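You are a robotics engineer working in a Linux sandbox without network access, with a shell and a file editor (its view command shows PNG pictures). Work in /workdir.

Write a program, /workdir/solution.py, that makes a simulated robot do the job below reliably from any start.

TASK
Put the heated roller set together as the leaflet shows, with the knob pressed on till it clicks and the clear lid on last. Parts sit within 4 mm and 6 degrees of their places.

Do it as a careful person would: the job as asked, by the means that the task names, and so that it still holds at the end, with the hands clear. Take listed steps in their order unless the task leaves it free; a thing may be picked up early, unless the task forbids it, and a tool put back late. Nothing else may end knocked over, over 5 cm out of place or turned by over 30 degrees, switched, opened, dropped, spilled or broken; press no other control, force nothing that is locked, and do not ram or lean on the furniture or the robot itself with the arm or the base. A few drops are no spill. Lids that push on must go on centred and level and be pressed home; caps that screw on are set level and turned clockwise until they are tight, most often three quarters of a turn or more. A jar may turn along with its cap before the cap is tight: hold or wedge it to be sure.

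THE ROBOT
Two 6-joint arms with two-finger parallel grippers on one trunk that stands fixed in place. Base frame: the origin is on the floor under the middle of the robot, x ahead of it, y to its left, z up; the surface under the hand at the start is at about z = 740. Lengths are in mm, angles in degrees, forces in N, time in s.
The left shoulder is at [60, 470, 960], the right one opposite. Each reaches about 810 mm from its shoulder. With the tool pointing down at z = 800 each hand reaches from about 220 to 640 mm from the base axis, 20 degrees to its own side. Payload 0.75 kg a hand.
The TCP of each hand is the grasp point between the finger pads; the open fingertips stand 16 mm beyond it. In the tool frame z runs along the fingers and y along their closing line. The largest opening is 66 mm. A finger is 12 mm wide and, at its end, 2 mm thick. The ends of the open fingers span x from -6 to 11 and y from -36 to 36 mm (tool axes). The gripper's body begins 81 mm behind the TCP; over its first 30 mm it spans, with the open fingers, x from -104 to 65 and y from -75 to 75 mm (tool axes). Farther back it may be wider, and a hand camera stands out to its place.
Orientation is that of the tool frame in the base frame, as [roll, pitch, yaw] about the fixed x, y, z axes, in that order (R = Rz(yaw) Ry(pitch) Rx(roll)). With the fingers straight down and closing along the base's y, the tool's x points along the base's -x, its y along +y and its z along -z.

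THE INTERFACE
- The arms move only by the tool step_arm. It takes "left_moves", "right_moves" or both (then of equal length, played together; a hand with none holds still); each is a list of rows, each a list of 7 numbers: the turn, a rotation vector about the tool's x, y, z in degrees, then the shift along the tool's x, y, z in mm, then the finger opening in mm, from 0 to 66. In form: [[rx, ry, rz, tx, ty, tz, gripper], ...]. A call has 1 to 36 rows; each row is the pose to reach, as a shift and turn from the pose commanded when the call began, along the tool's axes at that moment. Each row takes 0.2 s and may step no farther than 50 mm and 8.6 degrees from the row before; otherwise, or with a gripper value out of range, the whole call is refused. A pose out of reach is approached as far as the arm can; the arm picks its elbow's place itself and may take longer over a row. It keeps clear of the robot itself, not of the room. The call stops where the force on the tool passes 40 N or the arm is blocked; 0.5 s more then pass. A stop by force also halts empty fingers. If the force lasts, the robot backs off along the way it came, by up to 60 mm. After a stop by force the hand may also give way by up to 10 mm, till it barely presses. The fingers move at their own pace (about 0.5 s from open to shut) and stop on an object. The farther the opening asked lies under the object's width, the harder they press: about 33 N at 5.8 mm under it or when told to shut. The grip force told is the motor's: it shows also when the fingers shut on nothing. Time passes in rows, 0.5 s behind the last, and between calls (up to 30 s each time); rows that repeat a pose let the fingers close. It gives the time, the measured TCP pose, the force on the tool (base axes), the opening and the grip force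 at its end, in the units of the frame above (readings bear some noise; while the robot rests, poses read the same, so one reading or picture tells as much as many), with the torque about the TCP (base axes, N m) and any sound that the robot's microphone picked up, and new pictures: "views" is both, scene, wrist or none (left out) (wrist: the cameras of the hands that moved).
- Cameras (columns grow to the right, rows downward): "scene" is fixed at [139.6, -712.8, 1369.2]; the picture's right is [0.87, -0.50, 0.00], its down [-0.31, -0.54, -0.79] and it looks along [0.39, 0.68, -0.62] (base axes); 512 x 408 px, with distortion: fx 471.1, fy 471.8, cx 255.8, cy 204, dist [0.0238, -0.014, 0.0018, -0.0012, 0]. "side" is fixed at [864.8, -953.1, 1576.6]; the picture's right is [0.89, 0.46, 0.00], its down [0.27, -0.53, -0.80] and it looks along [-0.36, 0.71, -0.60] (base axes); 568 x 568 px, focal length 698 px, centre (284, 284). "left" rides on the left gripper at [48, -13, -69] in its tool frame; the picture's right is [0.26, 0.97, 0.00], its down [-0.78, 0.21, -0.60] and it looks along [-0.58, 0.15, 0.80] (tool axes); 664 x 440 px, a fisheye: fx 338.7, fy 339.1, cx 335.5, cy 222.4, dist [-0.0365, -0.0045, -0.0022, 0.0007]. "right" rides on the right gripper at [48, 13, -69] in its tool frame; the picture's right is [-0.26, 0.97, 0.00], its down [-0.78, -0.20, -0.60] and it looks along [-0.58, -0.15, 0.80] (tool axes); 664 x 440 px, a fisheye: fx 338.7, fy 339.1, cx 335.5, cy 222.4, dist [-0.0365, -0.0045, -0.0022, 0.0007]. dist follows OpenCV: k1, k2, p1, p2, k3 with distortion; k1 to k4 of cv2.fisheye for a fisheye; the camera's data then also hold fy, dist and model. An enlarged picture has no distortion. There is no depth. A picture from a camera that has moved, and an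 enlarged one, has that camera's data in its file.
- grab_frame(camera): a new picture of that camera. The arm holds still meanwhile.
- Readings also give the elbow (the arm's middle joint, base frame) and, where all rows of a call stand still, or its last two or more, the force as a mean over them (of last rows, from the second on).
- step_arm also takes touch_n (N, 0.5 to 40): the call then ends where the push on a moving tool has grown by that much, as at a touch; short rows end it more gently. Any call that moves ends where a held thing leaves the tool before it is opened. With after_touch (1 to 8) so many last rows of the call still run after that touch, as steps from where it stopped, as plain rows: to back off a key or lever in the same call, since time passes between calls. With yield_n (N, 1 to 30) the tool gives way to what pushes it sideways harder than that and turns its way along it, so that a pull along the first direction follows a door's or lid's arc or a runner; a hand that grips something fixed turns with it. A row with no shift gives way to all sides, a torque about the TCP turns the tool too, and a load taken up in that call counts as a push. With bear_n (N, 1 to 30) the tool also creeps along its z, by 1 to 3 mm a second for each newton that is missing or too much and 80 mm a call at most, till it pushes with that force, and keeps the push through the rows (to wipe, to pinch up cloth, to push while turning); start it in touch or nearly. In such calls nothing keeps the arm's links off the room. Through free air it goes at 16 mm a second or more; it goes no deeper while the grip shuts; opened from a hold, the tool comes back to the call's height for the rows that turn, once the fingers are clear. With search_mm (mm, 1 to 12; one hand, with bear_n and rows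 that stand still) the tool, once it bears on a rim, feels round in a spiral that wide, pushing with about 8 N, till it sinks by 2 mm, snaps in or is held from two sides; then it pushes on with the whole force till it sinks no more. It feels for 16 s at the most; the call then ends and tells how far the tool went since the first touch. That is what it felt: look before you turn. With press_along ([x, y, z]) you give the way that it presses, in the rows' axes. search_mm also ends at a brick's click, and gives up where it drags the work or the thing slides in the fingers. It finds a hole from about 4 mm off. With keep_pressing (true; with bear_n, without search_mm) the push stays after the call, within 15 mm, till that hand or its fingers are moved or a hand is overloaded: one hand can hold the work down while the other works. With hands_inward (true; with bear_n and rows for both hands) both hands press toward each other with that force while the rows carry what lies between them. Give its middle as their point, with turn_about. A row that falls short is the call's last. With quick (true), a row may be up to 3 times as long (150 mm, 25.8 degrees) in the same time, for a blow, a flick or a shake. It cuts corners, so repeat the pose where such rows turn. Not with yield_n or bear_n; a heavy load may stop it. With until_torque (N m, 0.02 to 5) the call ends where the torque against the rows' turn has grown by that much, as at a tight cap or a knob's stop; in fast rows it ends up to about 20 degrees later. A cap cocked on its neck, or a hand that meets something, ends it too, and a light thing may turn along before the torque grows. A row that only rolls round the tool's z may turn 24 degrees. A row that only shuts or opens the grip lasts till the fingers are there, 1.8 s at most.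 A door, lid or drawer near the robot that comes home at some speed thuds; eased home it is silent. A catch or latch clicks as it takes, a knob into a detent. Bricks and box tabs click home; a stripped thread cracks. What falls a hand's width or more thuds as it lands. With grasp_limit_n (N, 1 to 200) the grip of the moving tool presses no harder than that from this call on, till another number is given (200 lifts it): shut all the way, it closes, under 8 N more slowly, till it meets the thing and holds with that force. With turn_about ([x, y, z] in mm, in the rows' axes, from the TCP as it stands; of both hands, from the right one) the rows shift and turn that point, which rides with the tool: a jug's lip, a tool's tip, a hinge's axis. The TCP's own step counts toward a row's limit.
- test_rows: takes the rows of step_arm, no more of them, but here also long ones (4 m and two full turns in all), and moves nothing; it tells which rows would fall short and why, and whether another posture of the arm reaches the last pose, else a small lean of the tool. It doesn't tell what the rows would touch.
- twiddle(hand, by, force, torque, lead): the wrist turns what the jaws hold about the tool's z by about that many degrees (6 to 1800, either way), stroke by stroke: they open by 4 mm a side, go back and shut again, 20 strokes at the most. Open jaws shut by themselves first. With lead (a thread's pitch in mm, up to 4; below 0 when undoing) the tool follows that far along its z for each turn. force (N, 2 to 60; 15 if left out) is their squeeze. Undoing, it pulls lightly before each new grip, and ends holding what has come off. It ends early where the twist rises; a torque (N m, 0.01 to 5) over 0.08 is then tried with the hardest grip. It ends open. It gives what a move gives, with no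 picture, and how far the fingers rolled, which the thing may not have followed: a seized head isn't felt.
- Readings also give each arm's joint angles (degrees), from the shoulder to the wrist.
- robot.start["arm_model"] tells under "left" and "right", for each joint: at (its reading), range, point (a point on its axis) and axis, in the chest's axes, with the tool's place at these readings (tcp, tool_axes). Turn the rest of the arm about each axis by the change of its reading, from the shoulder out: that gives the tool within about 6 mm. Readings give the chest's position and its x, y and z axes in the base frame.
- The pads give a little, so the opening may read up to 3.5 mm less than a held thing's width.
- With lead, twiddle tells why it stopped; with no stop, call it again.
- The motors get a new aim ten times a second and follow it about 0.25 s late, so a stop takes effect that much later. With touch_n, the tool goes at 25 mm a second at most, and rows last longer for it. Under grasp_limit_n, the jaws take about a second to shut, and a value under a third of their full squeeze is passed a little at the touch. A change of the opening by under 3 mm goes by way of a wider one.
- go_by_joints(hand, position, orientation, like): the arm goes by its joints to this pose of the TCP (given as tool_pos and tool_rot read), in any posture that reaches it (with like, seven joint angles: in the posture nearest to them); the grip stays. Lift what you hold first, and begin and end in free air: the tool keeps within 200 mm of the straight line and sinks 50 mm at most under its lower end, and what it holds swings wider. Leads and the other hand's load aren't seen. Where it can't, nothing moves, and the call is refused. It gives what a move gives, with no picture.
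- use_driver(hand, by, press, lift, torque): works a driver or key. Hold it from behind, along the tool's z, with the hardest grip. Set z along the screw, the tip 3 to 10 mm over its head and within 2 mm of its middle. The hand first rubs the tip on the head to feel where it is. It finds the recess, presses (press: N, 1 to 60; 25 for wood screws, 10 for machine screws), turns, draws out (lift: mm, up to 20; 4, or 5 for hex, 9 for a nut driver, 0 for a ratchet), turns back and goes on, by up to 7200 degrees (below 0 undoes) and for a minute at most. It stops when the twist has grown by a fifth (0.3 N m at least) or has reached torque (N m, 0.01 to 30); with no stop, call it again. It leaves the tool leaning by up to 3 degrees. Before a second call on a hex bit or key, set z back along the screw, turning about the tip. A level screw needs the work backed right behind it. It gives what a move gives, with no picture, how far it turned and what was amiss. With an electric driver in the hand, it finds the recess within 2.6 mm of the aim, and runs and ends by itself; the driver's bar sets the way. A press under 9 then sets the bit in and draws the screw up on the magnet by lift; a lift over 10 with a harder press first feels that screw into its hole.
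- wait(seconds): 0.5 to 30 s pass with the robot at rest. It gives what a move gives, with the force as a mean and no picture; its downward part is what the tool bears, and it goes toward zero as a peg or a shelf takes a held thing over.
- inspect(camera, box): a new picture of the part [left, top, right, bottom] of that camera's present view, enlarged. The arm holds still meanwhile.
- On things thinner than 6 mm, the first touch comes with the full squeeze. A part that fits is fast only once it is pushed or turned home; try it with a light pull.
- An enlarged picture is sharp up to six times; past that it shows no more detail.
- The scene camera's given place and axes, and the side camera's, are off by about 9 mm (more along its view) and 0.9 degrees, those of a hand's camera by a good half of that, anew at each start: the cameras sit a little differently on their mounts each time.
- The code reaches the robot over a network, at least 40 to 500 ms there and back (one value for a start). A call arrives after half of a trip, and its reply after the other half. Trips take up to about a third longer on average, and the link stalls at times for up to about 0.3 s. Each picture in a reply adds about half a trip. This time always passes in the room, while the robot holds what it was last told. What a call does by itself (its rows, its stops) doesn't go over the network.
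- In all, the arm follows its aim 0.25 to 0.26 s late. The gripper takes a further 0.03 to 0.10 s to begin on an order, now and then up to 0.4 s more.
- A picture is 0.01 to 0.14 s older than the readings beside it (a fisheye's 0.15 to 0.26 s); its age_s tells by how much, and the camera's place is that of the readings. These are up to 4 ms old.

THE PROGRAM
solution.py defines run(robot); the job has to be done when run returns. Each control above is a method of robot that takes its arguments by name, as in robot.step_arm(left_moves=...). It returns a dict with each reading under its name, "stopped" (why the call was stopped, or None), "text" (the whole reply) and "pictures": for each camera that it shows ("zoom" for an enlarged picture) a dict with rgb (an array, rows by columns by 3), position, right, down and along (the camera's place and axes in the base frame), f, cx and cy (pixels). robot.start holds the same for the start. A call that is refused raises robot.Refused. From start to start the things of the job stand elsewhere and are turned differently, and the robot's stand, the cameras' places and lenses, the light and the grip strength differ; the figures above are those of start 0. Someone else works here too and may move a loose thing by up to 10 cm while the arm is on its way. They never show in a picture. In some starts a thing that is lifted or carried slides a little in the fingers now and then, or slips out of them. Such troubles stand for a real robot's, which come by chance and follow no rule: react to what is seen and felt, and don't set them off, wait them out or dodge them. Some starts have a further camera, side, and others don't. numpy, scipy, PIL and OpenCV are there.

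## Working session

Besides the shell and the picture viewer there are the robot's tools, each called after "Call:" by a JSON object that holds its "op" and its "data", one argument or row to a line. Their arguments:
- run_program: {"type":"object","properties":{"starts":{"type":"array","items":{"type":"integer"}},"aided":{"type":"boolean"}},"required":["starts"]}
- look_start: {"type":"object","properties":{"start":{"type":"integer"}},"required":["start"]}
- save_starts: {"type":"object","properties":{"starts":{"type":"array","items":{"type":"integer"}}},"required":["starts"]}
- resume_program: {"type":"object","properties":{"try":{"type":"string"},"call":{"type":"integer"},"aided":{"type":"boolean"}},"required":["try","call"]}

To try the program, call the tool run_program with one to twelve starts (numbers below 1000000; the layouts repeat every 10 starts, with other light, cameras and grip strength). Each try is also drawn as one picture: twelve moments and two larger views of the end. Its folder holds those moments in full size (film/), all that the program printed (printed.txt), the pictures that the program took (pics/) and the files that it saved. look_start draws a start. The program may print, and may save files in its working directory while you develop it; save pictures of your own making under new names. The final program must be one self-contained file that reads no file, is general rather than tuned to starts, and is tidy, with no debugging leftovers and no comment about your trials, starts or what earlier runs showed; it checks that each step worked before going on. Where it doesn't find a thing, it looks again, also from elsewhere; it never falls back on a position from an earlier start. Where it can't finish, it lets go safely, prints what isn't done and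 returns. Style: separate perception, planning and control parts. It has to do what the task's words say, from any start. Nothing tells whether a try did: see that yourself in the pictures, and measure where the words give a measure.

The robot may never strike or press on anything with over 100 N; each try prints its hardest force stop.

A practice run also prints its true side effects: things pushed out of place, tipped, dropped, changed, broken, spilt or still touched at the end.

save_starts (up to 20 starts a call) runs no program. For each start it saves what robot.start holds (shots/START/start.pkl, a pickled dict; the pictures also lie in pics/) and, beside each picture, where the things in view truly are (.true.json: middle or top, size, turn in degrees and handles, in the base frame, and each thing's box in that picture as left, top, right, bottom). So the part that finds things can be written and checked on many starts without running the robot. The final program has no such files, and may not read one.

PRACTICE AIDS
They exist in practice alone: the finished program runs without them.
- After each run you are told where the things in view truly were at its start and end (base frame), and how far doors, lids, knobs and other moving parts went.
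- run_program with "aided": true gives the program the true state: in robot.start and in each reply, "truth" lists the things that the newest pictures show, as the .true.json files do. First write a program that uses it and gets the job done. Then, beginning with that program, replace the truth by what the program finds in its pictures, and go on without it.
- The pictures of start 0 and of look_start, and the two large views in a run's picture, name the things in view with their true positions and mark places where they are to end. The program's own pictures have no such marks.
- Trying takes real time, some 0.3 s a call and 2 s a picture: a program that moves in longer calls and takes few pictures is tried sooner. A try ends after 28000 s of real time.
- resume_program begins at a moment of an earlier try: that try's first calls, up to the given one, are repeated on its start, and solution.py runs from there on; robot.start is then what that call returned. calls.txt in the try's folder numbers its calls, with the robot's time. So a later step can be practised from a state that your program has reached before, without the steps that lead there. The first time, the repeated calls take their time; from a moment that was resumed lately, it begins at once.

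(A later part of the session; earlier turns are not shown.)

View /workdir/dev/m2.png

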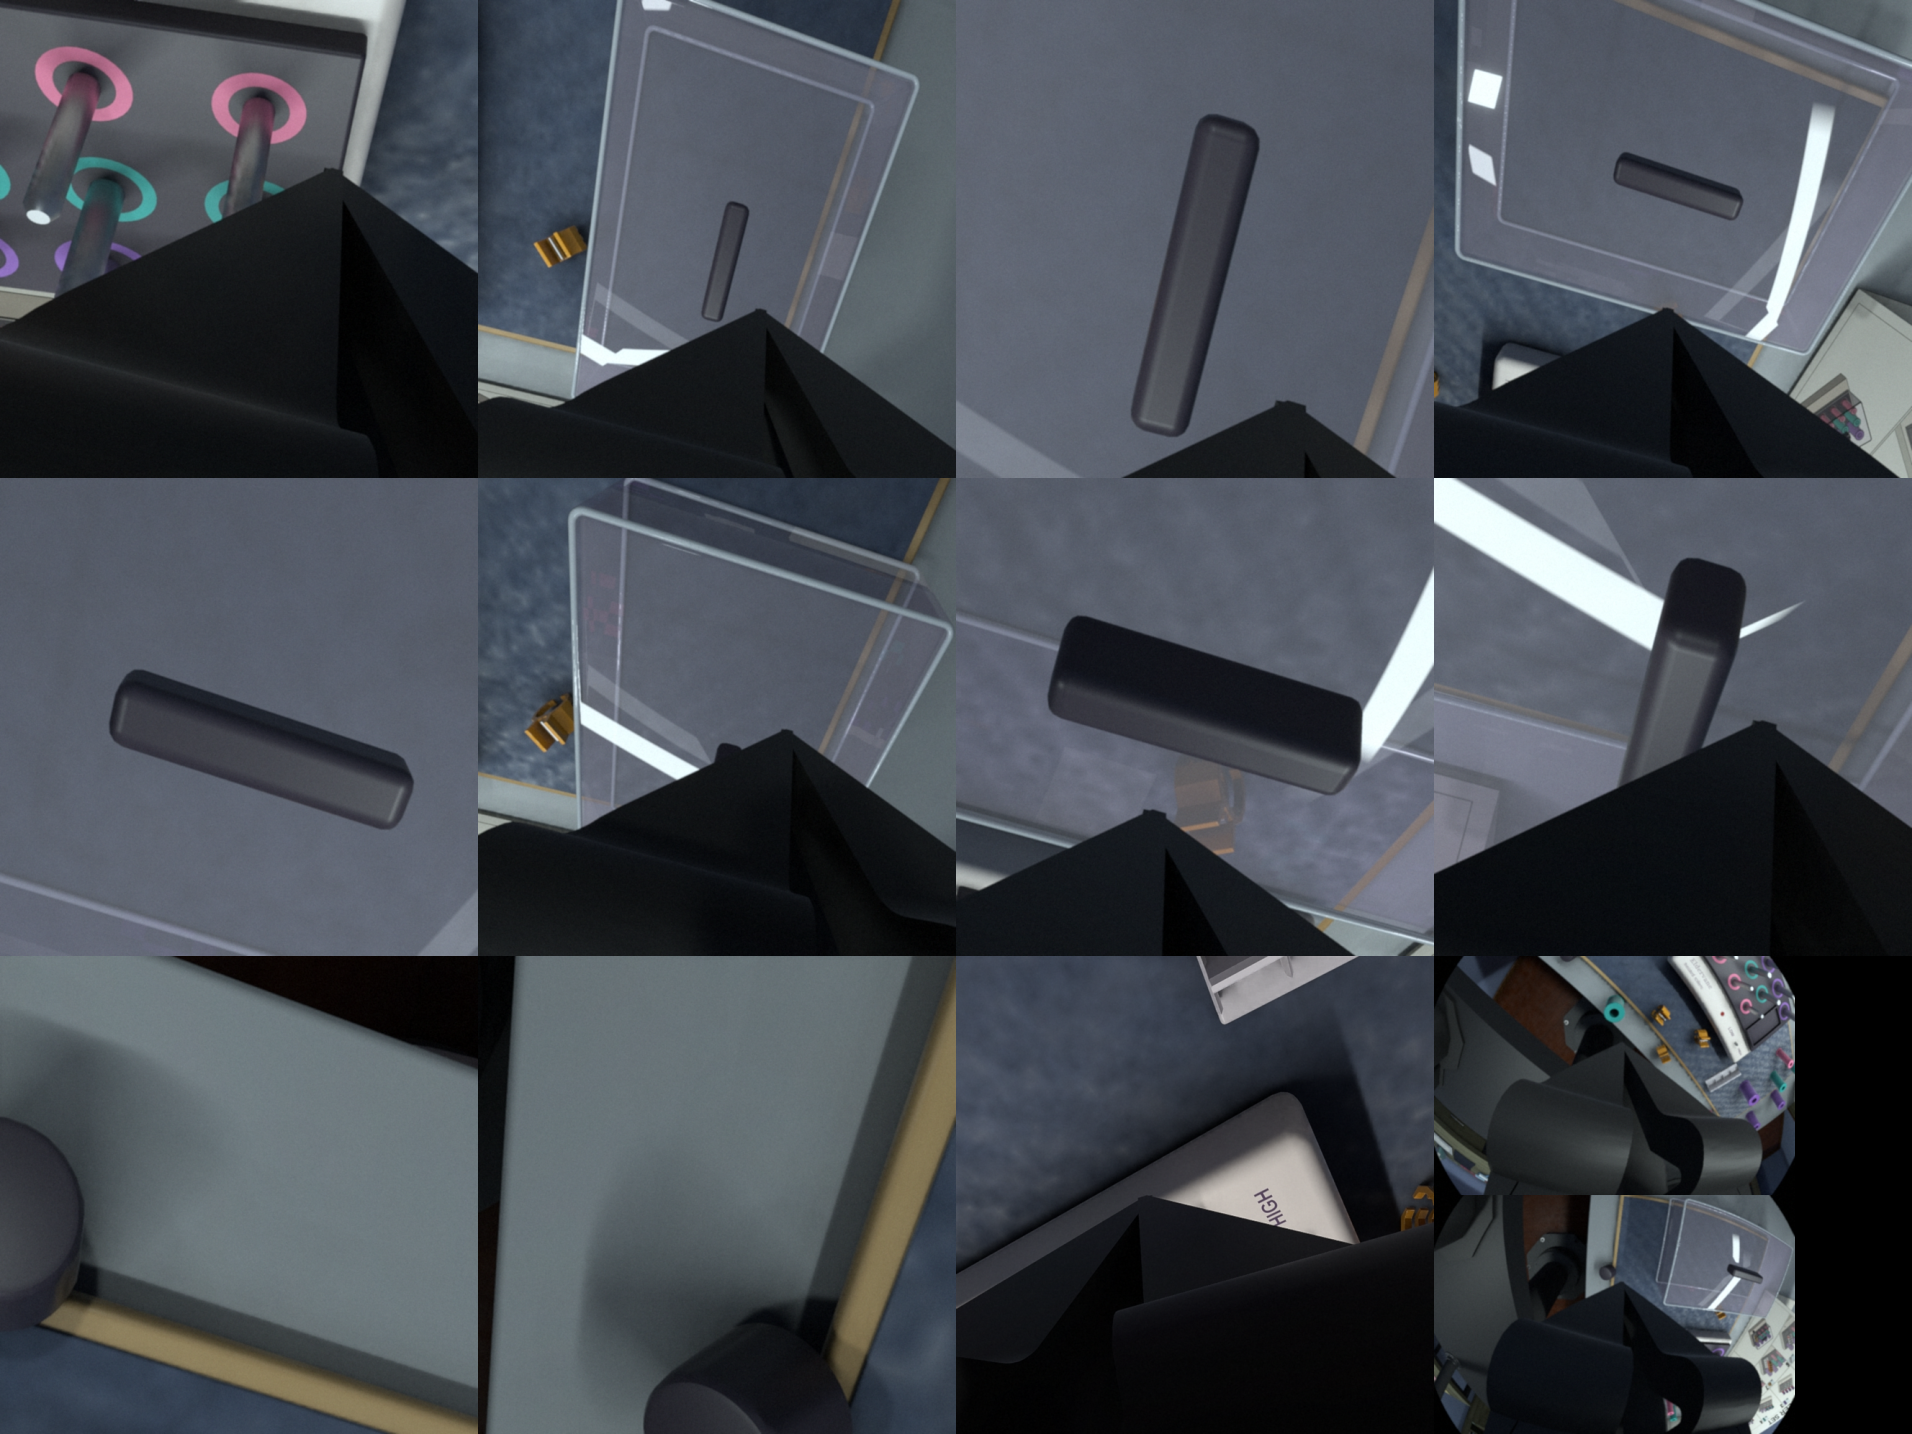

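```bash
cd /workdir; ls; ls dev src runs; cat dev/kin.py dev/cam.py dev/lib1.py
```

```text
dev
pics
runs
shots
solution.py
src
start0
dev:
__pycache__
am0.py
am1.py
am2.py
am3.py
ba0.pkl
ba0.py
ba1.pkl
ba1.py
cal0.pkl
cam.py
kin.py
lib0.py
lib1.py
m.png
m2.png
meas.py
mont.py
tri.py
v1.py

runs:
002_start2
003_start0
004_start0
005_start0
006_start0
007_start0

src:
00_head.py
10_geometry.py
import numpy as np
from scipy.spatial.transform import Rotation as Rot
def rx(a): c,s=np.cos(np.radians(a)),np.sin(np.radians(a)); return np.array([[1,0,0],[0,c,-s],[0,s,c]])
def ry(a): c,s=np.cos(np.radians(a)),np.sin(np.radians(a)); return np.array([[c,0,s],[0,1,0],[-s,0,c]])
def rz(a): c,s=np.cos(np.radians(a)),np.sin(np.radians(a)); return np.array([[c,-s,0],[s,c,0],[0,0,1]])
def rpy(r): return rz(r[2])@ry(r[1])@rx(r[0])
UP=np.array([59.55,0,300.]); FORE=300.; HAND=199.9
TOOL=np.array([[0,0,1.],[0,1,0],[-1,0,0]])
def fk(side,q):
    m=-1 if side=='left' else 1
    S=np.array([60,-470.*m,960])
    R=rz(m*q[0])@ry(q[1]); p=S+R@UP
    R=R@ry(q[2]-90); p=p+R[:,0]*FORE
    R=R@rx(m*q[3])@ry(q[4])@rx(m*q[5]); p=p+R[:,0]*HAND
    return p,R@TOOL
def ik(side,p,R):
    m=-1 if side=='left' else 1
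    S=np.array([60,-470.*m,960]); w=p-HAND*R[:,2]-S
    az=np.degrees(np.arctan2(w[1],w[0])); r=np.hypot(w[0],w[1]); d=np.linalg.norm(w); a=np.linalg.norm(UP)
    c=(d*d-a*a-FORE**2)/(2*a*FORE)
    if abs(c)>1: return None
    bend=np.arccos(c); off=np.arctan2(UP[0],UP[2])
    q2=np.degrees(np.arctan2(r,w[2])-np.arctan2(FORE*np.sin(bend),a+FORE*np.cos(bend))-off); q3=np.degrees(bend+off)
    W=(rz(az)@ry(q2+q3-90)).T@R@TOOL.T
    q5=np.degrees(np.arccos(np.clip(W[0,0],-1,1))); q4=np.degrees(np.arctan2(W[1,0],-W[2,0])); q6=np.degrees(np.arctan2(W[0,1],W[0,2]))
    return np.array([m*az,q2,q3,m*q4,q5,m*q6])
def q6(r,side): q=r[side+'_joint angles']; return np.array([q[0],q[1],q[3],q[4],q[5],q[6]])
if __name__=='__main__':
    import pickle
    for e in pickle.load(open('/workdir/runs/003_start0/log.pkl','rb')):
        r=e['r']
        if 'clock' not in r: continue
        for s in [e['side']]:
            q=q6(r,s); p,R=fk(s,q); R0=rpy(r[s+'_tool_rot'])
            print(s,(p-r[s+'_tool_pos']).round(1),Rot.from_matrix(R@R0.T).as_rotvec(degrees=True).round(2),(ik(s,np.array(r[s+'_tool_pos']),R0)-q).round(1))
import numpy as np, cv2, pickle
from kin import *
class Cam:
    def __init__(s,pic=None):
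        if pic is None: return
        s.rgb=pic['rgb']; s.p=np.array(pic['position'],float)
        U,_,V=np.linalg.svd(np.stack([pic['right'],pic['down'],pic['along']],1)); s.R=U@V
        s.f=np.array([pic['f'],pic.get('fy',pic['f'])]); s.c=np.array([pic['cx'],pic['cy']],float)
        s.model=pic.get('model'); s.k=pic.get('dist')
    def moved(s,p,R):
        o=Cam(); o.__dict__.update(s.__dict__); o.p=p; o.R=R; return o
    def proj(s,X): return s.projc((np.asarray(X,float)-s.p)@s.R)
    def projc(s,P):
        if s.model=='fisheye':
            r=np.hypot(P[...,0],P[...,1]); t=np.arctan2(r,P[...,2]); t2=t*t; k=s.k
            d=t*(1+t2*(k[0]+t2*(k[1]+t2*(k[2]+t2*k[3]))))
            return P[...,:2]*(d/np.maximum(r,1e-9))[...,None]*s.f+s.c
        u=P[...,:2]/np.maximum(P[...,2:],1e-3)
        if s.model=='radial':
            k=s.k; x,y=u[...,0],u[...,1]; r2=np.minimum(x*x+y*y,2); g=1+r2*(k[0]+r2*(k[1]+r2*k[4]))
            u=np.stack([x*g+2*k[2]*x*y+k[3]*(r2+2*x*x),y*g+k[2]*(r2+2*y*y)+2*k[3]*x*y],-1)
        return u*s.f+s.c
    def rayc(s,uv):
        u=(np.asarray(uv,float)-s.c)/s.f
        if s.model=='fisheye':
            d=np.maximum(np.linalg.norm(u,axis=-1),1e-9); t=d.copy(); k=s.k
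            for _ in range(8):
                t2=t*t; t=d/(1+t2*(k[0]+t2*(k[1]+t2*(k[2]+t2*k[3]))))
            return np.concatenate([u*(np.sin(t)/d)[...,None],np.cos(t)[...,None]],-1)
        v=np.concatenate([u,np.ones(u.shape[:-1]+(1,))],-1)
        if s.model=='radial':
            for _ in range(5): v[...,:2]+=(np.asarray(uv)-s.projc(v))/s.f
        return v/np.linalg.norm(v,axis=-1,keepdims=True)
    def ray(s,uv): return s.rayc(uv)@s.R.T
    def onz(s,uv,z):
        d=s.ray(uv); return s.p+d*((z-s.p[2])/d[...,2])[...,None]
    def top(s,x0,x1,y0,y1,z,res):
        X,Y=np.meshgrid(np.arange(x1,x0,-res),np.arange(y1,y0,-res),indexing='ij')
        uv=s.proj(np.stack([X,Y,0*X+z],-1)).astype(np.float32)
        return cv2.remap(s.rgb,uv[...,0],uv[...,1],cv2.INTER_LINEAR)
def load(run): return pickle.load(open(f'/workdir/runs/{run}/log.pkl','rb'))
def bgr(a): return np.ascontiguousarray(a[...,::-1])
import sys; sys.path.insert(0,'/workdir/dev')
import numpy as np, pickle, os
from kin import *
LIM=np.array([[-175,175],[-104,70],[2,178],[-175,175],[-105,126],[-175,175]])
def ori(az=0,tilt=0,roll=0): return rz(az)@ry(-tilt)@np.diag([-1.,1,-1])@rz(roll)
def azim(side,p): return np.degrees(np.arctan2(p[1]-(470 if side=='left' else -470),p[0]-60))
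def ok(side,p,R):
    q=ik(side,np.array(p,float),R)
    return q is not None and q[2]>20 and (q>LIM[:,0]+3).all() and (q<LIM[:,1]-3).all()
LOG=[]
class Arm:
    def __init__(s,robot,side):
        s.robot=robot; s.side=side; s.r=robot.start
        s.p,s.R=s.meas(); s.g=66
    def meas(s): return np.array(s.r[s.side+'_tool_pos'],float), rpy(s.r[s.side+'_tool_rot'])
    def go(s,p,R=None,g=None,step=40,rstep=7,hold=1,joint=False,quiet=False,**kw):
        p=np.array(p,float); R=s.R if R is None else R; g=s.g if g is None else g
        assert ok(s.side,p,R),(p,ik(s.side,p,R))
        d=s.R.T@(p-s.p); rv=Rot.from_matrix(s.R.T@R).as_rotvec(degrees=True)
        n=int(max(1,np.ceil(np.linalg.norm(d)/step),np.ceil(np.linalg.norm(rv)/rstep)))
        if joint:
            qa,qb=ik(s.side,s.p,s.R),ik(s.side,p,R)
            while True:
                P=[fk(s.side,qa+(qb-qa)*k/n) for k in range(n+1)]
                if max(np.linalg.norm(a[0]-b[0]) for a,b in zip(P,P[1:]))<=step and max(np.degrees(Rot.from_matrix(a[1].T@b[1]).magnitude()) for a,b in zip(P,P[1:]))<=rstep: break
                n+=1
            P=P[1:]
        else: P=[(s.p+(p-s.p)*k/n, s.R@Rot.from_rotvec(rv*k/n,degrees=True).as_matrix()) for k in range(1,n+1)]
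        P+=[P[-1]]*hold
        while P:
            C,P=P[:20],P[20:]
            rows=[[float(x) for x in [*Rot.from_matrix(s.R.T@b).as_rotvec(degrees=True),*(s.R.T@(a-s.p)),g]] for a,b in C]
            s.r=s.robot.step_arm(**{s.side+'_moves':rows},**(kw if not P else {k:v for k,v in kw.items() if k!='views'}))
            s.p,s.R=C[-1]
        s.g=g
        mp,mR=s.meas()
        if not quiet: print(s.side,'cmd',p.round(1),'err',(mp-p).round(1),Rot.from_matrix(mR@R.T).as_rotvec(degrees=True).round(1),'F',s.r[s.side+'_force'],s.r['stopped'],'t',s.r['clock'],'q',s.r[s.side+'_joint angles'],[k for k in s.r if 'reach' in k])
        LOG.append(dict(side=s.side,p=p,R=R,r=s.r))
        return s.r
    def pic(s):
        r=s.robot.grab_frame(camera=s.side); LOG.append(dict(side=s.side,p=s.p,R=s.R,r=r,prev=s.r)); return r
    def zoom(s,box,cam=None):
        r=s.robot.inspect(camera=cam or s.side,box=[int(b) for b in box]); LOG.append(dict(side=s.side,cam=cam or s.side,p=s.p,R=s.R,r=r,prev=s.r)); return r
def save(): pickle.dump(LOG,open('log.pkl','wb'))
CAM={'left':np.array([48,-12.8,-69.7]),'right':np.array([48,12.8,-69.7])}
ALONG={'left':np.array([-.577,.153,.802]),'right':np.array([-.577,-.153,.802])}
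```

```bash
cd /workdir; cat src/00_head.py src/10_geometry.py; cat solution.py
```

```text
"""Puts the heated roller set together: rollers, clip rack, clips, knob and, last, the lid.

Lengths are in mm and angles in degrees. Poses are 4 x 4 matrices in the robot's base frame.
"""
import functools
import itertools

import cv2
import numpy as np
from scipy import ndimage
from scipy.spatial import ConvexHull, cKDTree
from scipy.spatial.transform import Rotation


# ======================================================================================
# Geometry
# ======================================================================================

EX, EY, EZ = np.eye(3)


def rot(axis, degrees):
    return cv2.Rodrigues(np.asarray(axis, float) * np.radians(degrees))[0]


def rotvec(R):
    """The rotation vector of R, in degrees."""
    return Rotation.from_matrix(R[:3, :3]).as_rotvec(degrees=True)


def unit(v):
    return v / np.maximum(np.linalg.norm(v, axis=-1, keepdims=True), 1e-9)


def angle(a, b):
    return float(np.degrees(np.arccos(np.clip(unit(a) @ unit(b), -1, 1))))


def heading(v):
    return float(np.degrees(np.arctan2(v[1], v[0])))


def pose(p=(0, 0, 0), R=None):
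    T = np.eye(4)
    T[:3, 3] = p
    if R is not None:
        T[:3, :3] = R
    return T


def inv(T):
    return pose(-T[:3, :3].T @ T[:3, 3], T[:3, :3].T)


def apply(T, points):
    return np.asarray(points, float) @ T[:3, :3].T + T[:3, 3]


def shifted(T, by):
    return pose(T[:3, 3] + by, T[:3, :3])


def nudged(T, x):
    """T shifted by x[:3] and turned about its own origin by x[3:] degrees, in the outer axes."""
    return pose(T[:3, 3] + x[:3], rot(x[3:6], 1.0) @ T[:3, :3])


def offset(A, B):
    """The shift and turn that take pose A to pose B, in the outer axes."""
    return np.r_[B[:3, 3] - A[:3, 3], rotvec(B[:3, :3] @ A[:3, :3].T)]


def turn_between(a, b):
    axis = np.cross(a, b)
    return rot(unit(axis), angle(a, b))


def ramp(x, low, high):
    return np.clip((x - low) / (high - low), 0, 1)


def box(x, y, z):
    return np.array(list(itertools.product(x, y, z)), float)


def disc(radius, z, centre=(0, 0), sides=24):
    a = np.linspace(0, 2 * np.pi, sides, endpoint=False)
    return np.c_[centre[0] + radius * np.cos(a), centre[1] + radius * np.sin(a), np.full(sides, float(z))]


def lathe(profile, centre=(0, 0), sides=24):
    return np.concatenate([disc(r, z, centre, sides) for r, z in profile])


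def prism(profile, y):
    return np.array([(x, v, z) for x, z in profile for v in y], float)


class Shape:
    """A rigid body made of convex pieces, with points sampled along its edges."""

    def __init__(self, pieces, step=2.0):
        self.pieces = [np.asarray(p, float) for p in pieces]
        self.corners = np.concatenate(self.pieces)
        self.middle = (self.corners.min(0) + self.corners.max(0)) / 2
        self.radius = np.linalg.norm(self.corners - self.middle, axis=1).max()
        planes, samples, owner = [], [], []
        for k, piece in enumerate(self.pieces):
            hull = ConvexHull(piece)
            planes.append(np.unique(hull.equations.round(5), axis=0))
            for f, neighbours in enumerate(hull.neighbors):
                for corner, g in enumerate(neighbours):
                    na, nb = hull.equations[[f, g], :3]
                    if g < f or na @ nb > 0.9999:
                        continue
                    a, b = piece[np.delete(hull.simplices[f], corner)]
                    n = max(1, round(np.linalg.norm(b - a) / step))
                    samples += [(a + (b - a) * (i + 0.5) / n, unit(b - a), na, nb) for i in range(n)]
                    owner += [k] * n
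        self.planes = np.concatenate(planes)
        self.first = np.cumsum([0] + [len(p) for p in planes[:-1]])
        samples = np.array(samples)
        depth = self._depths(samples[:, 0])
        depth[np.arange(len(owner)), owner] = np.inf
        self.edge, self.along, self.face_a, self.face_b = samples[depth.min(1) > 0.05].transpose(1, 0, 2)

    def _depths(self, points):
        return np.maximum.reduceat(points @ self.planes[:, :3].T + self.planes[:, 3], self.first, axis=1)

    def distance(self, points):
        """A lower bound of each point's distance from the body; negative inside."""
        return self._depths(points).min(1)

    def hides(self, eye, points, margin=0.0, short=0.4):
        """Whether the body, grown by the margin, lies between the eye and each point."""
        ray = points - eye
        reach = np.linalg.norm(ray, axis=1)
        rate = (ray / reach[:, None]) @ self.planes[:, :3].T
        rate[np.abs(rate) < 1e-9] = 1e-9
        t = -(self.planes[:, :3] @ eye + self.planes[:, 3] - margin) / rate
        enter = np.maximum.reduceat(np.where(rate < 0, t, -np.inf), self.first, axis=1)
        leave = np.minimum.reduceat(np.where(rate > 0, t, np.inf), self.first, axis=1)
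        return ((enter < leave) & (leave > 0) & (enter < reach[:, None] - short)).any(1)

    def edges_from(self, eye, creases=False, halo=1.0):
        """Visible edge points, their tangents and outward directions, and which are on the outline."""
        sight = eye - self.edge
        front_a, front_b = (self.face_a * sight).sum(1) > 0, (self.face_b * sight).sum(1) > 0
        take = front_a != front_b
        if creases:
            take |= front_a & front_b & ((self.face_a * self.face_b).sum(1) < 0.8)
        take[take] = ~self.hides(eye, self.edge[take], margin=-0.05)
        points, along, sight = self.edge[take], self.along[take], sight[take]
        out = unit(np.cross(along, sight))
        out *= np.where((out * (self.face_a + self.face_b)[take]).sum(1) < 0, -1, 1)[:, None]
        outline = ~self.hides(eye, points + halo * out, short=-1e3)
        keep = outline | creases
        return points[keep], along[keep], out[keep], outline[keep]

    @functools.lru_cache(maxsize=None)
    def skin(self, step):
        """Points on the surface, about a step apart."""
        points = [self.edge]
        for piece in self.pieces:
            for a, b, c in piece[ConvexHull(piece).simplices]:
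                n = int(max(np.linalg.norm(b - a), np.linalg.norm(c - a), np.linalg.norm(c - b)) / step * 1.5) + 1
                u, v = np.array([(i, j) for i in range(n + 1) for j in range(n + 1 - i)]).T / n
                points.append(a + u[:, None] * (b - a) + v[:, None] * (c - a))
        points = np.concatenate([self.corners] + points)
        points = points[self.distance(points) > -0.1]
        tree, taken, keep = cKDTree(points), np.zeros(len(points), bool), []
        for i in range(len(points)):
            if not taken[i]:
                keep.append(i)
                taken[tree.query_ball_point(points[i], step * 0.8)] = True
        return points[keep]


import sys; sys.path.insert(0,'/workdir/dev')
from lib1 import *
from cam import *
def run(robot):
    L=Arm(robot,'left'); A=Arm(robot,'right')
    def look(A,X,p,az,tilt,roll=0,zb=(100,),tag=''):
        R=ori(az,tilt,roll)
        if not ok(A.side,p,R): print('no',X,az,tilt,p,ik(A.side,np.array(p,float),R)); return
        r=A.go(p,R,joint=True,hold=3,views='wrist',g=0); c=Cam(r['pictures'][A.side]).proj(X)
        print(tag,c)
        for z in zb:
            x0=np.clip(c[0]-z,0,664-2*z); y0=np.clip(c[1]-z,0,440-2*z)
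            A.zoom([x0,y0,x0+2*z,y0+2*z])
    A.go([300,-480,1050],ori(0,0),joint=True)
    look(L,[562,68,790],[560,150,1020],-35,25,zb=(130,),tag='base top')
    look(L,[562,68,790],[590,130,1000],-35,45,170,zb=(150,),tag='base top')
    look(L,[562,150,820],[420,170,920],-10,25,zb=(100,),tag='posts')
    look(L,[546,384,850],[540,384,1040],0,-10,zb=(140,60),tag='lid')
    look(L,[546,384,850],[540,384,1040],-90,0,zb=(140,60),tag='lid')
    look(L,[546,384,800],[420,384,980],0,10,zb=(140,),tag='lid')
    look(L,[546,384,850],[530,460,950],-90,25,zb=(80,),tag='lid')
    look(L,[546,384,850],[470,384,930],0,25,zb=(80,),tag='lid')
    look(L,[325,345,750],[335,345,900],0,0,zb=(50,),tag='knob')
    look(L,[325,345,750],[335,380,850],-90,20,zb=(50,),tag='knob')
    look(L,[200,200,830],[350,200,1000],-150,0,zb=(),tag='platform')
    look(L,[200,200,830],[350,400,1000],-100,0,zb=(),tag='platform')
    L.go([300,480,1050],ori(0,0),joint=True)
    look(A,[540,-12,794],[560,0,980],45,40,170,zb=(60,),tag='well')
    look(A,[500,-50,780],[470,-130,900],70,20,0,zb=(120,),tag='side')
    save()
```

View /workdir/start0/pics/000_side.png

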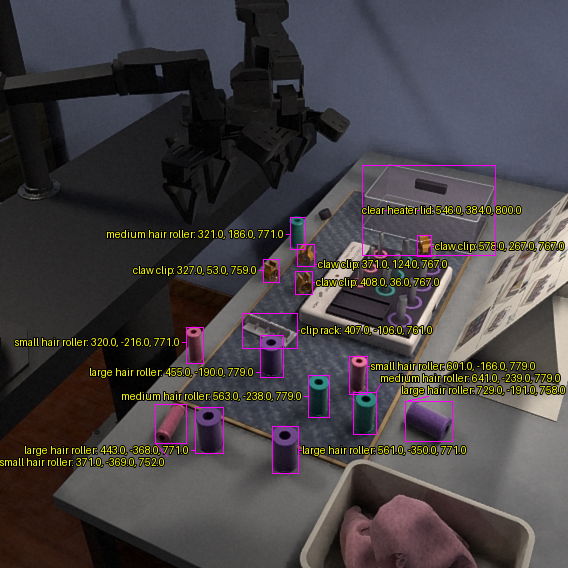

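```bash
cd /workdir; cat dev/v1.py dev/tri.py dev/meas.py dev/mont.py; ls runs/007_start0/pics; cat runs/007_start0/printed.txt | cut -c1-200
```

```text
from cam import *; from mont import mont
K=pickle.load(open('cal0.pkl','rb'))
def truetool(s,r): return fk(s,ik(s,np.array(r[s+'_tool_pos']),rpy(r[s+'_tool_rot']))+K[s][6:])
def truecam(s,r,pic):
    p,R=truetool(s,r); y=K[s]
    return Cam(pic).moved(p+R@(K['CP'][s]+y[:3]),R@K['CR'][s]@Rot.from_rotvec(y[3:6],degrees=True).as_matrix())
if __name__=='__main__':
    L=load('006_start0'); ims=[]
    for e,ax in zip([e for e in L if e.get('cam')=='side'][:4],(1,1,0,0)):
        c=Cam(e['r']['pictures']['zoom']); p,R=truetool('right',e['prev'])
        Z,Y=np.meshgrid(np.arange(-170,40,.3),np.arange(-115,115,.3))
        uv=c.proj(p+Z[...,None]*R[:,2]+Y[...,None]*R[:,ax]).astype(np.float32)
        im=bgr(cv2.remap(c.rgb,uv[...,0],uv[...,1],cv2.INTER_LINEAR)); im=(255*(im/255.)**.5).astype(np.uint8)
        for z in range(-160,40,20): x=int((z+170)/.3); cv2.line(im,(x,0),(x,999),(0,255,255) if z else (0,0,255),1); cv2.putText(im,str(z),(x+2,12),0,.4,(0,0,255))
        for y in range(-100,120,20): x=int((y+115)/.3); cv2.line(im,(0,x),(999,x),(0,255,255) if y else (0,0,255),1); cv2.putText(im,str(y),(2,x-2),0,.4,(0,0,255))
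        ims.append(im)
    mont(ims,'m.png',2,1)
    mont([bgr(e['r']['pictures']['zoom']['rgb']) for e in L if e.get('cam') in ('left','right')],'m2.png',4,.72)
from v1 import *
np.set_printoptions(suppress=True,linewidth=200,precision=1)
L=load('006_start0'); Z=[e for e in L if e.get('cam') in ('left','right')]
C=[truecam(e['side'],e['prev'],e['r']['pictures']['zoom']) for e in Z]
def pix(x,y): k=int(x//478)+4*int(y//478); return C[k],np.array([(x%478+.5)/.72-.5,(y%478+.5)/.72-.5])
def tri(*pts):
    A=np.zeros((3,3)); b=np.zeros(3)
    for p in pts:
        c,uv=pix(*p); d=c.ray(uv); M=np.eye(3)-np.outer(d,d); A+=M; b+=M@c.p
    X=np.linalg.solve(A,b); return X,[round(float(np.linalg.norm(pix(*p)[0].proj(X)-pix(*p)[1])),1) for p in pts]
def onz(p,z): c,uv=pix(*p); return c.onz(uv,z)
if __name__=='__main__':
    rk=lambda X:(X-[407,-106,748])@rz(-96)
    for n,p in dict(c1=[(245,359),(522,156),(1090,239)],c2=[(374,323),(594,305),(1219,271)],c3=[(891,31),(1855,15)],r1=[(307,366),(549,270),(1163,312),(1468,230)],r2=[(915,160),(1852,174)]).items():
        X,e=tri(*p); print(n,rk(X),e)
    O=np.array([561.5,67.4,793.6])
    for n,p in dict(w1=[(222,530),(645,507)],w2=[(387,641),(850,580)],w3=[(190,862),(721,880)],w4=[(59,819),(584,853)],pinktop=[(461,878),],tealtop=[(346,957),(883,946)],shaft=[(1201,731),(1718,691)]).items():
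        if len(p)>1: X,e=tri(*p); print(n,X-O,e)
    # pictures with grids
    def rect(c,O,a,b,ra,rb,res,grid=10):
        U,V=np.meshgrid(np.arange(*ra,res),np.arange(*rb,res)); uv=c.proj(O+U[...,None]*a+V[...,None]*b).astype(np.float32)
        im=bgr(cv2.remap(c.rgb,uv[...,0],uv[...,1],cv2.INTER_CUBIC)); im=(255*(im/255.)**.7).astype(np.uint8); o=im.copy()
        for u in range(int(np.ceil(ra[0]/grid))*grid,ra[1],grid): x=int(round((u-ra[0])/res)); cv2.line(o,(x,0),(x,2000),(0,255,255) if u else (0,0,255)); cv2.putText(im,str(u),(x+2,12),0,.4,(0,255,0))
        for u in range(int(np.ceil(rb[0]/grid))*grid,rb[1],grid): x=int(round((u-rb[0])/res)); cv2.line(o,(0,x),(2000,x),(0,255,255) if u else (0,0,255)); cv2.putText(im,str(u),(2,x-2),0,.4,(0,255,0))
        return cv2.addWeighted(im,.7,o,.3,0)
    R=rz(3); Oc=np.array([371,124,748.])
    ims=[rect(C[11],Oc+R[:,1]*9,R[:,0],-R[:,2],(-22,22),(-42,4),.09,5)]
    ims.append(rect(C[10],Oc+R[:,2]*38,R[:,0],R[:,1],(-22,22),(-22,22),.09,5))
    R=rz(-96); Ok=np.array([407,-106,748.])
    ims.append(rect(C[2],Ok-R[:,1]*0,R[:,0],-R[:,2],(-22,22),(-36,10),.09,5))
    ims.append(rect(C[3],Ok,R[:,1],-R[:,2],(-50,50),(-40,30),.2,10))
    mont(ims,'m.png',4,1)
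from v1 import *
def rect(c,O,a,b,ra,rb,res,grid=10,gam=.7):
    U,V=np.meshgrid(np.arange(*ra,res),np.arange(*rb,res)); uv=c.proj(O+U[...,None]*np.array(a)+V[...,None]*np.array(b)).astype(np.float32)
    im=bgr(cv2.remap(c.rgb,uv[...,0],uv[...,1],cv2.INTER_CUBIC)); im=(255*(im/255.)**gam).astype(np.uint8); o=im.copy()
    for u in range(int(np.ceil(ra[0]/grid))*grid,int(ra[1]),grid): x=int(round((u-ra[0])/res)); cv2.line(o,(x,0),(x,2000),(0,255,255) if u else (0,0,255)); cv2.putText(im,str(u),(x+2,12),0,.4,(0,255,0))
    for u in range(int(np.ceil(rb[0]/grid))*grid,int(rb[1]),grid): x=int(round((u-rb[0])/res)); cv2.line(o,(0,x),(2000,x),(0,255,255) if u else (0,0,255)); cv2.putText(im,str(u),(2,x-2),0,.4,(0,255,0))
    return cv2.addWeighted(im,.7,o,.3,0)
import sys,cv2,numpy as np
def mont(files,out,cols=2,scale=1.0):
    ims=[cv2.imread(f) if isinstance(f,str) else f for f in files]
    ims=[cv2.resize(i,None,fx=scale,fy=scale,interpolation=cv2.INTER_CUBIC if scale>1 else cv2.INTER_AREA) for i in ims]
    h=max(i.shape[0] for i in ims); w=max(i.shape[1] for i in ims)
    rows=(len(ims)+cols-1)//cols
    M=np.zeros((rows*h,cols*w,3),np.uint8)
    for k,i in enumerate(ims):
        M[(k//cols)*h:(k//cols)*h+i.shape[0],(k%cols)*w:(k%cols)*w+i.shape[1]]=i
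    cv2.imwrite(out,M)
if __name__=='__main__':
    mont(sys.argv[4:],sys.argv[1],int(sys.argv[2]),float(sys.argv[3]))
000_left.json
000_left.png
000_right.json
000_right.png
000_scene.json
000_scene.png
000_side.json
000_side.png
002_left.json
002_left.png
004_zoom.json
004_zoom.png
005_left.json
005_left.png
006_zoom.json
006_zoom.png
007_left.json
007_left.png
009_zoom.json
009_zoom.png
010_zoom.json
010_zoom.png
011_left.json
011_left.png
012_zoom.json
012_zoom.png
013_zoom.json
013_zoom.png
015_left.json
015_left.png
016_zoom.json
016_zoom.png
017_left.json
017_left.png
019_zoom.json
019_zoom.png
020_left.json
020_left.png
022_zoom.json
022_zoom.png
023_left.json
023_left.png
024_zoom.json
024_zoom.png
025_left.json
025_left.png
027_zoom.json
027_zoom.png
028_left.json
028_left.png
029_left.json
029_left.png
034_right.json
034_right.png
035_zoom.json
035_zoom.png
038_right.json
038_right.png
039_zoom.json
039_zoom.png
right cmd [ 300. -480. 1050.] err [0.8 1.  0.2] [ 0.6 -0.1  0. ] F [2.6, 0.4, 1.7] None t 2.6 q [-2.7, -22.3, 0.0, 114.3, 0.6, 88.0, -2.8] []
left cmd [ 560.  150. 1020.] err [-3.6  1.8  0.5] [-0.3  0.7  0.5] F [-4.4, 3.4, -0.7] None t 5.3 q [32.1, 31.4, 0.0, 55.4, 1.7, 68.7, -2.5] []
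base top [277.18381839  -3.95103594]
no [562, 68, 790] -35 45 [590, 130, 1000] [  32.00955023   28.0530464    72.58815185    3.738556     34.4547584
 -175.19964091]
left cmd [420. 170. 920.] err [ 0.6  1.4 -3.6] [0.2 0.5 0. ] F [1.9, -1.7, -0.3] None t 8.0 q [45.6, 14.3, 0.0, 103.0, -20.4, 44.2, 47.9] []
posts [308.67421437 196.24487747]
left cmd [ 540.  384. 1040.] err [-2.7  1.3  0.5] [-0.6  0.3  0.2] F [-5.7, 1.4, -2.6] None t 11.4 q [9.1, 37.2, 0.0, 38.5, 2.5, 114.4, 10.1] []
lid [321.8423132  121.12132401]
left cmd [ 540.  384. 1040.] err [ 1.3  2.3 -8.5] [-0.8  1.2  0.7] F [5.4, -0.2, 0.9] None t 16.0 q [9.5, 28.2, 0.0, 55.1, 0.9, 97.7, -79.7] []
lid [345.89349065  75.77023516]
left cmd [420. 384. 980.] err [ 0.3  1.6 -4. ] [-0.6  0.6 -0.1] F [2.7, -0.4, 0.5] None t 20.7 q [14.1, -1.6, 0.0, 108.7, -1.8, 63.7, 14.7] []
lid [308.04547608 171.99726359]
left cmd [530. 460. 950.] err [-3.2 -5.  -3.3] [-1.1  0.5  0. ] F [-3.6, -0.9, -0.6] None t 25.3 q [-8.8, 25.9, 0.0, 79.2, 26.0, 80.8, -104.2] []
lid [358.07374247 135.20730967]
left cmd [470. 384. 930.] err [-0.4  1.4 -4.5] [-0.8  0.9  0.1] F [2.9, -0.2, -0.5] None t 30.4 q [14.1, 3.4, 0.0, 116.2, -8.4, 37.1, 20.0] []
lid [316.04405296 164.21807679]
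left cmd [335. 345. 900.] err [ 1.4 -1.6 -0.2] [-0.7 -0.   0.2] F [2.7, -0.7, -1.1] None t 32.8 q [24.2, -1.7, 0.0, 124.3, 0.8, 57.1, 23.9] []
knob [344.40547608  65.98521842]
left cmd [335. 380. 850.] err [ 1.3 -4.9  4.4] [-0.9 -0.6 -0.1] F [0.8, -0.8, 1.5] None t 37.2 q [4.9, 1.7, 0.0, 134.6, 29.8, 45.4, -106.8] []
knob [316.36854491  77.15063782]
left cmd [ 350.  200. 1000.] err [-1.5  2.4  1.8] [-0.5  0.1  0.6] F [-1.6, 1.3, -1.3] None t 41.1 q [42.6, 7.1, 0.0, 92.2, 0.4, 80.3, -106.8] []
platform [217.13060098 199.5730588 ]
left cmd [ 350.  400. 1000.] err [-1.9 -3.1 -1.1] [-0.6  0.4 -0.5] F [3.1, -1.2, -0.4] None t 44.0 q [13.8, -10.1, 0.0, 113.1, 0.6, 77.3, -86.9] []
platform [184.73709618 262.46462021]
left cmd [ 300.  480. 1050.] err [ 0.5 -1.1 -2.1] [-1.2  0.  -0.9] F [1.9, -0.8, 1.5] None t 48.0 q [-3.1, -22.3, 0.0, 114.7, 1.2, 87.8, -4.1] []
right cmd [560.   0. 980.] err [-1.7  0.  -3.4] [-0.8  0.4  0.2] F [-5.5, -4.8, -1.6] None t 54.2 q [43.0, 46.6, 0.0, 41.8, 1.4, 52.5, 167.2] []
well [343.07930726 258.02949581]
right cmd [ 470. -130.  900.] err [-0.8  3.6 -8.4] [-0.6  0.6  0. ] F [2.9, 2.3, -0.5] None t 62.3 q [36.0, 29.8, 0.0, 81.9, 13.6, 53.4, -40.8] []
side [346.22341813 150.17364837]
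```

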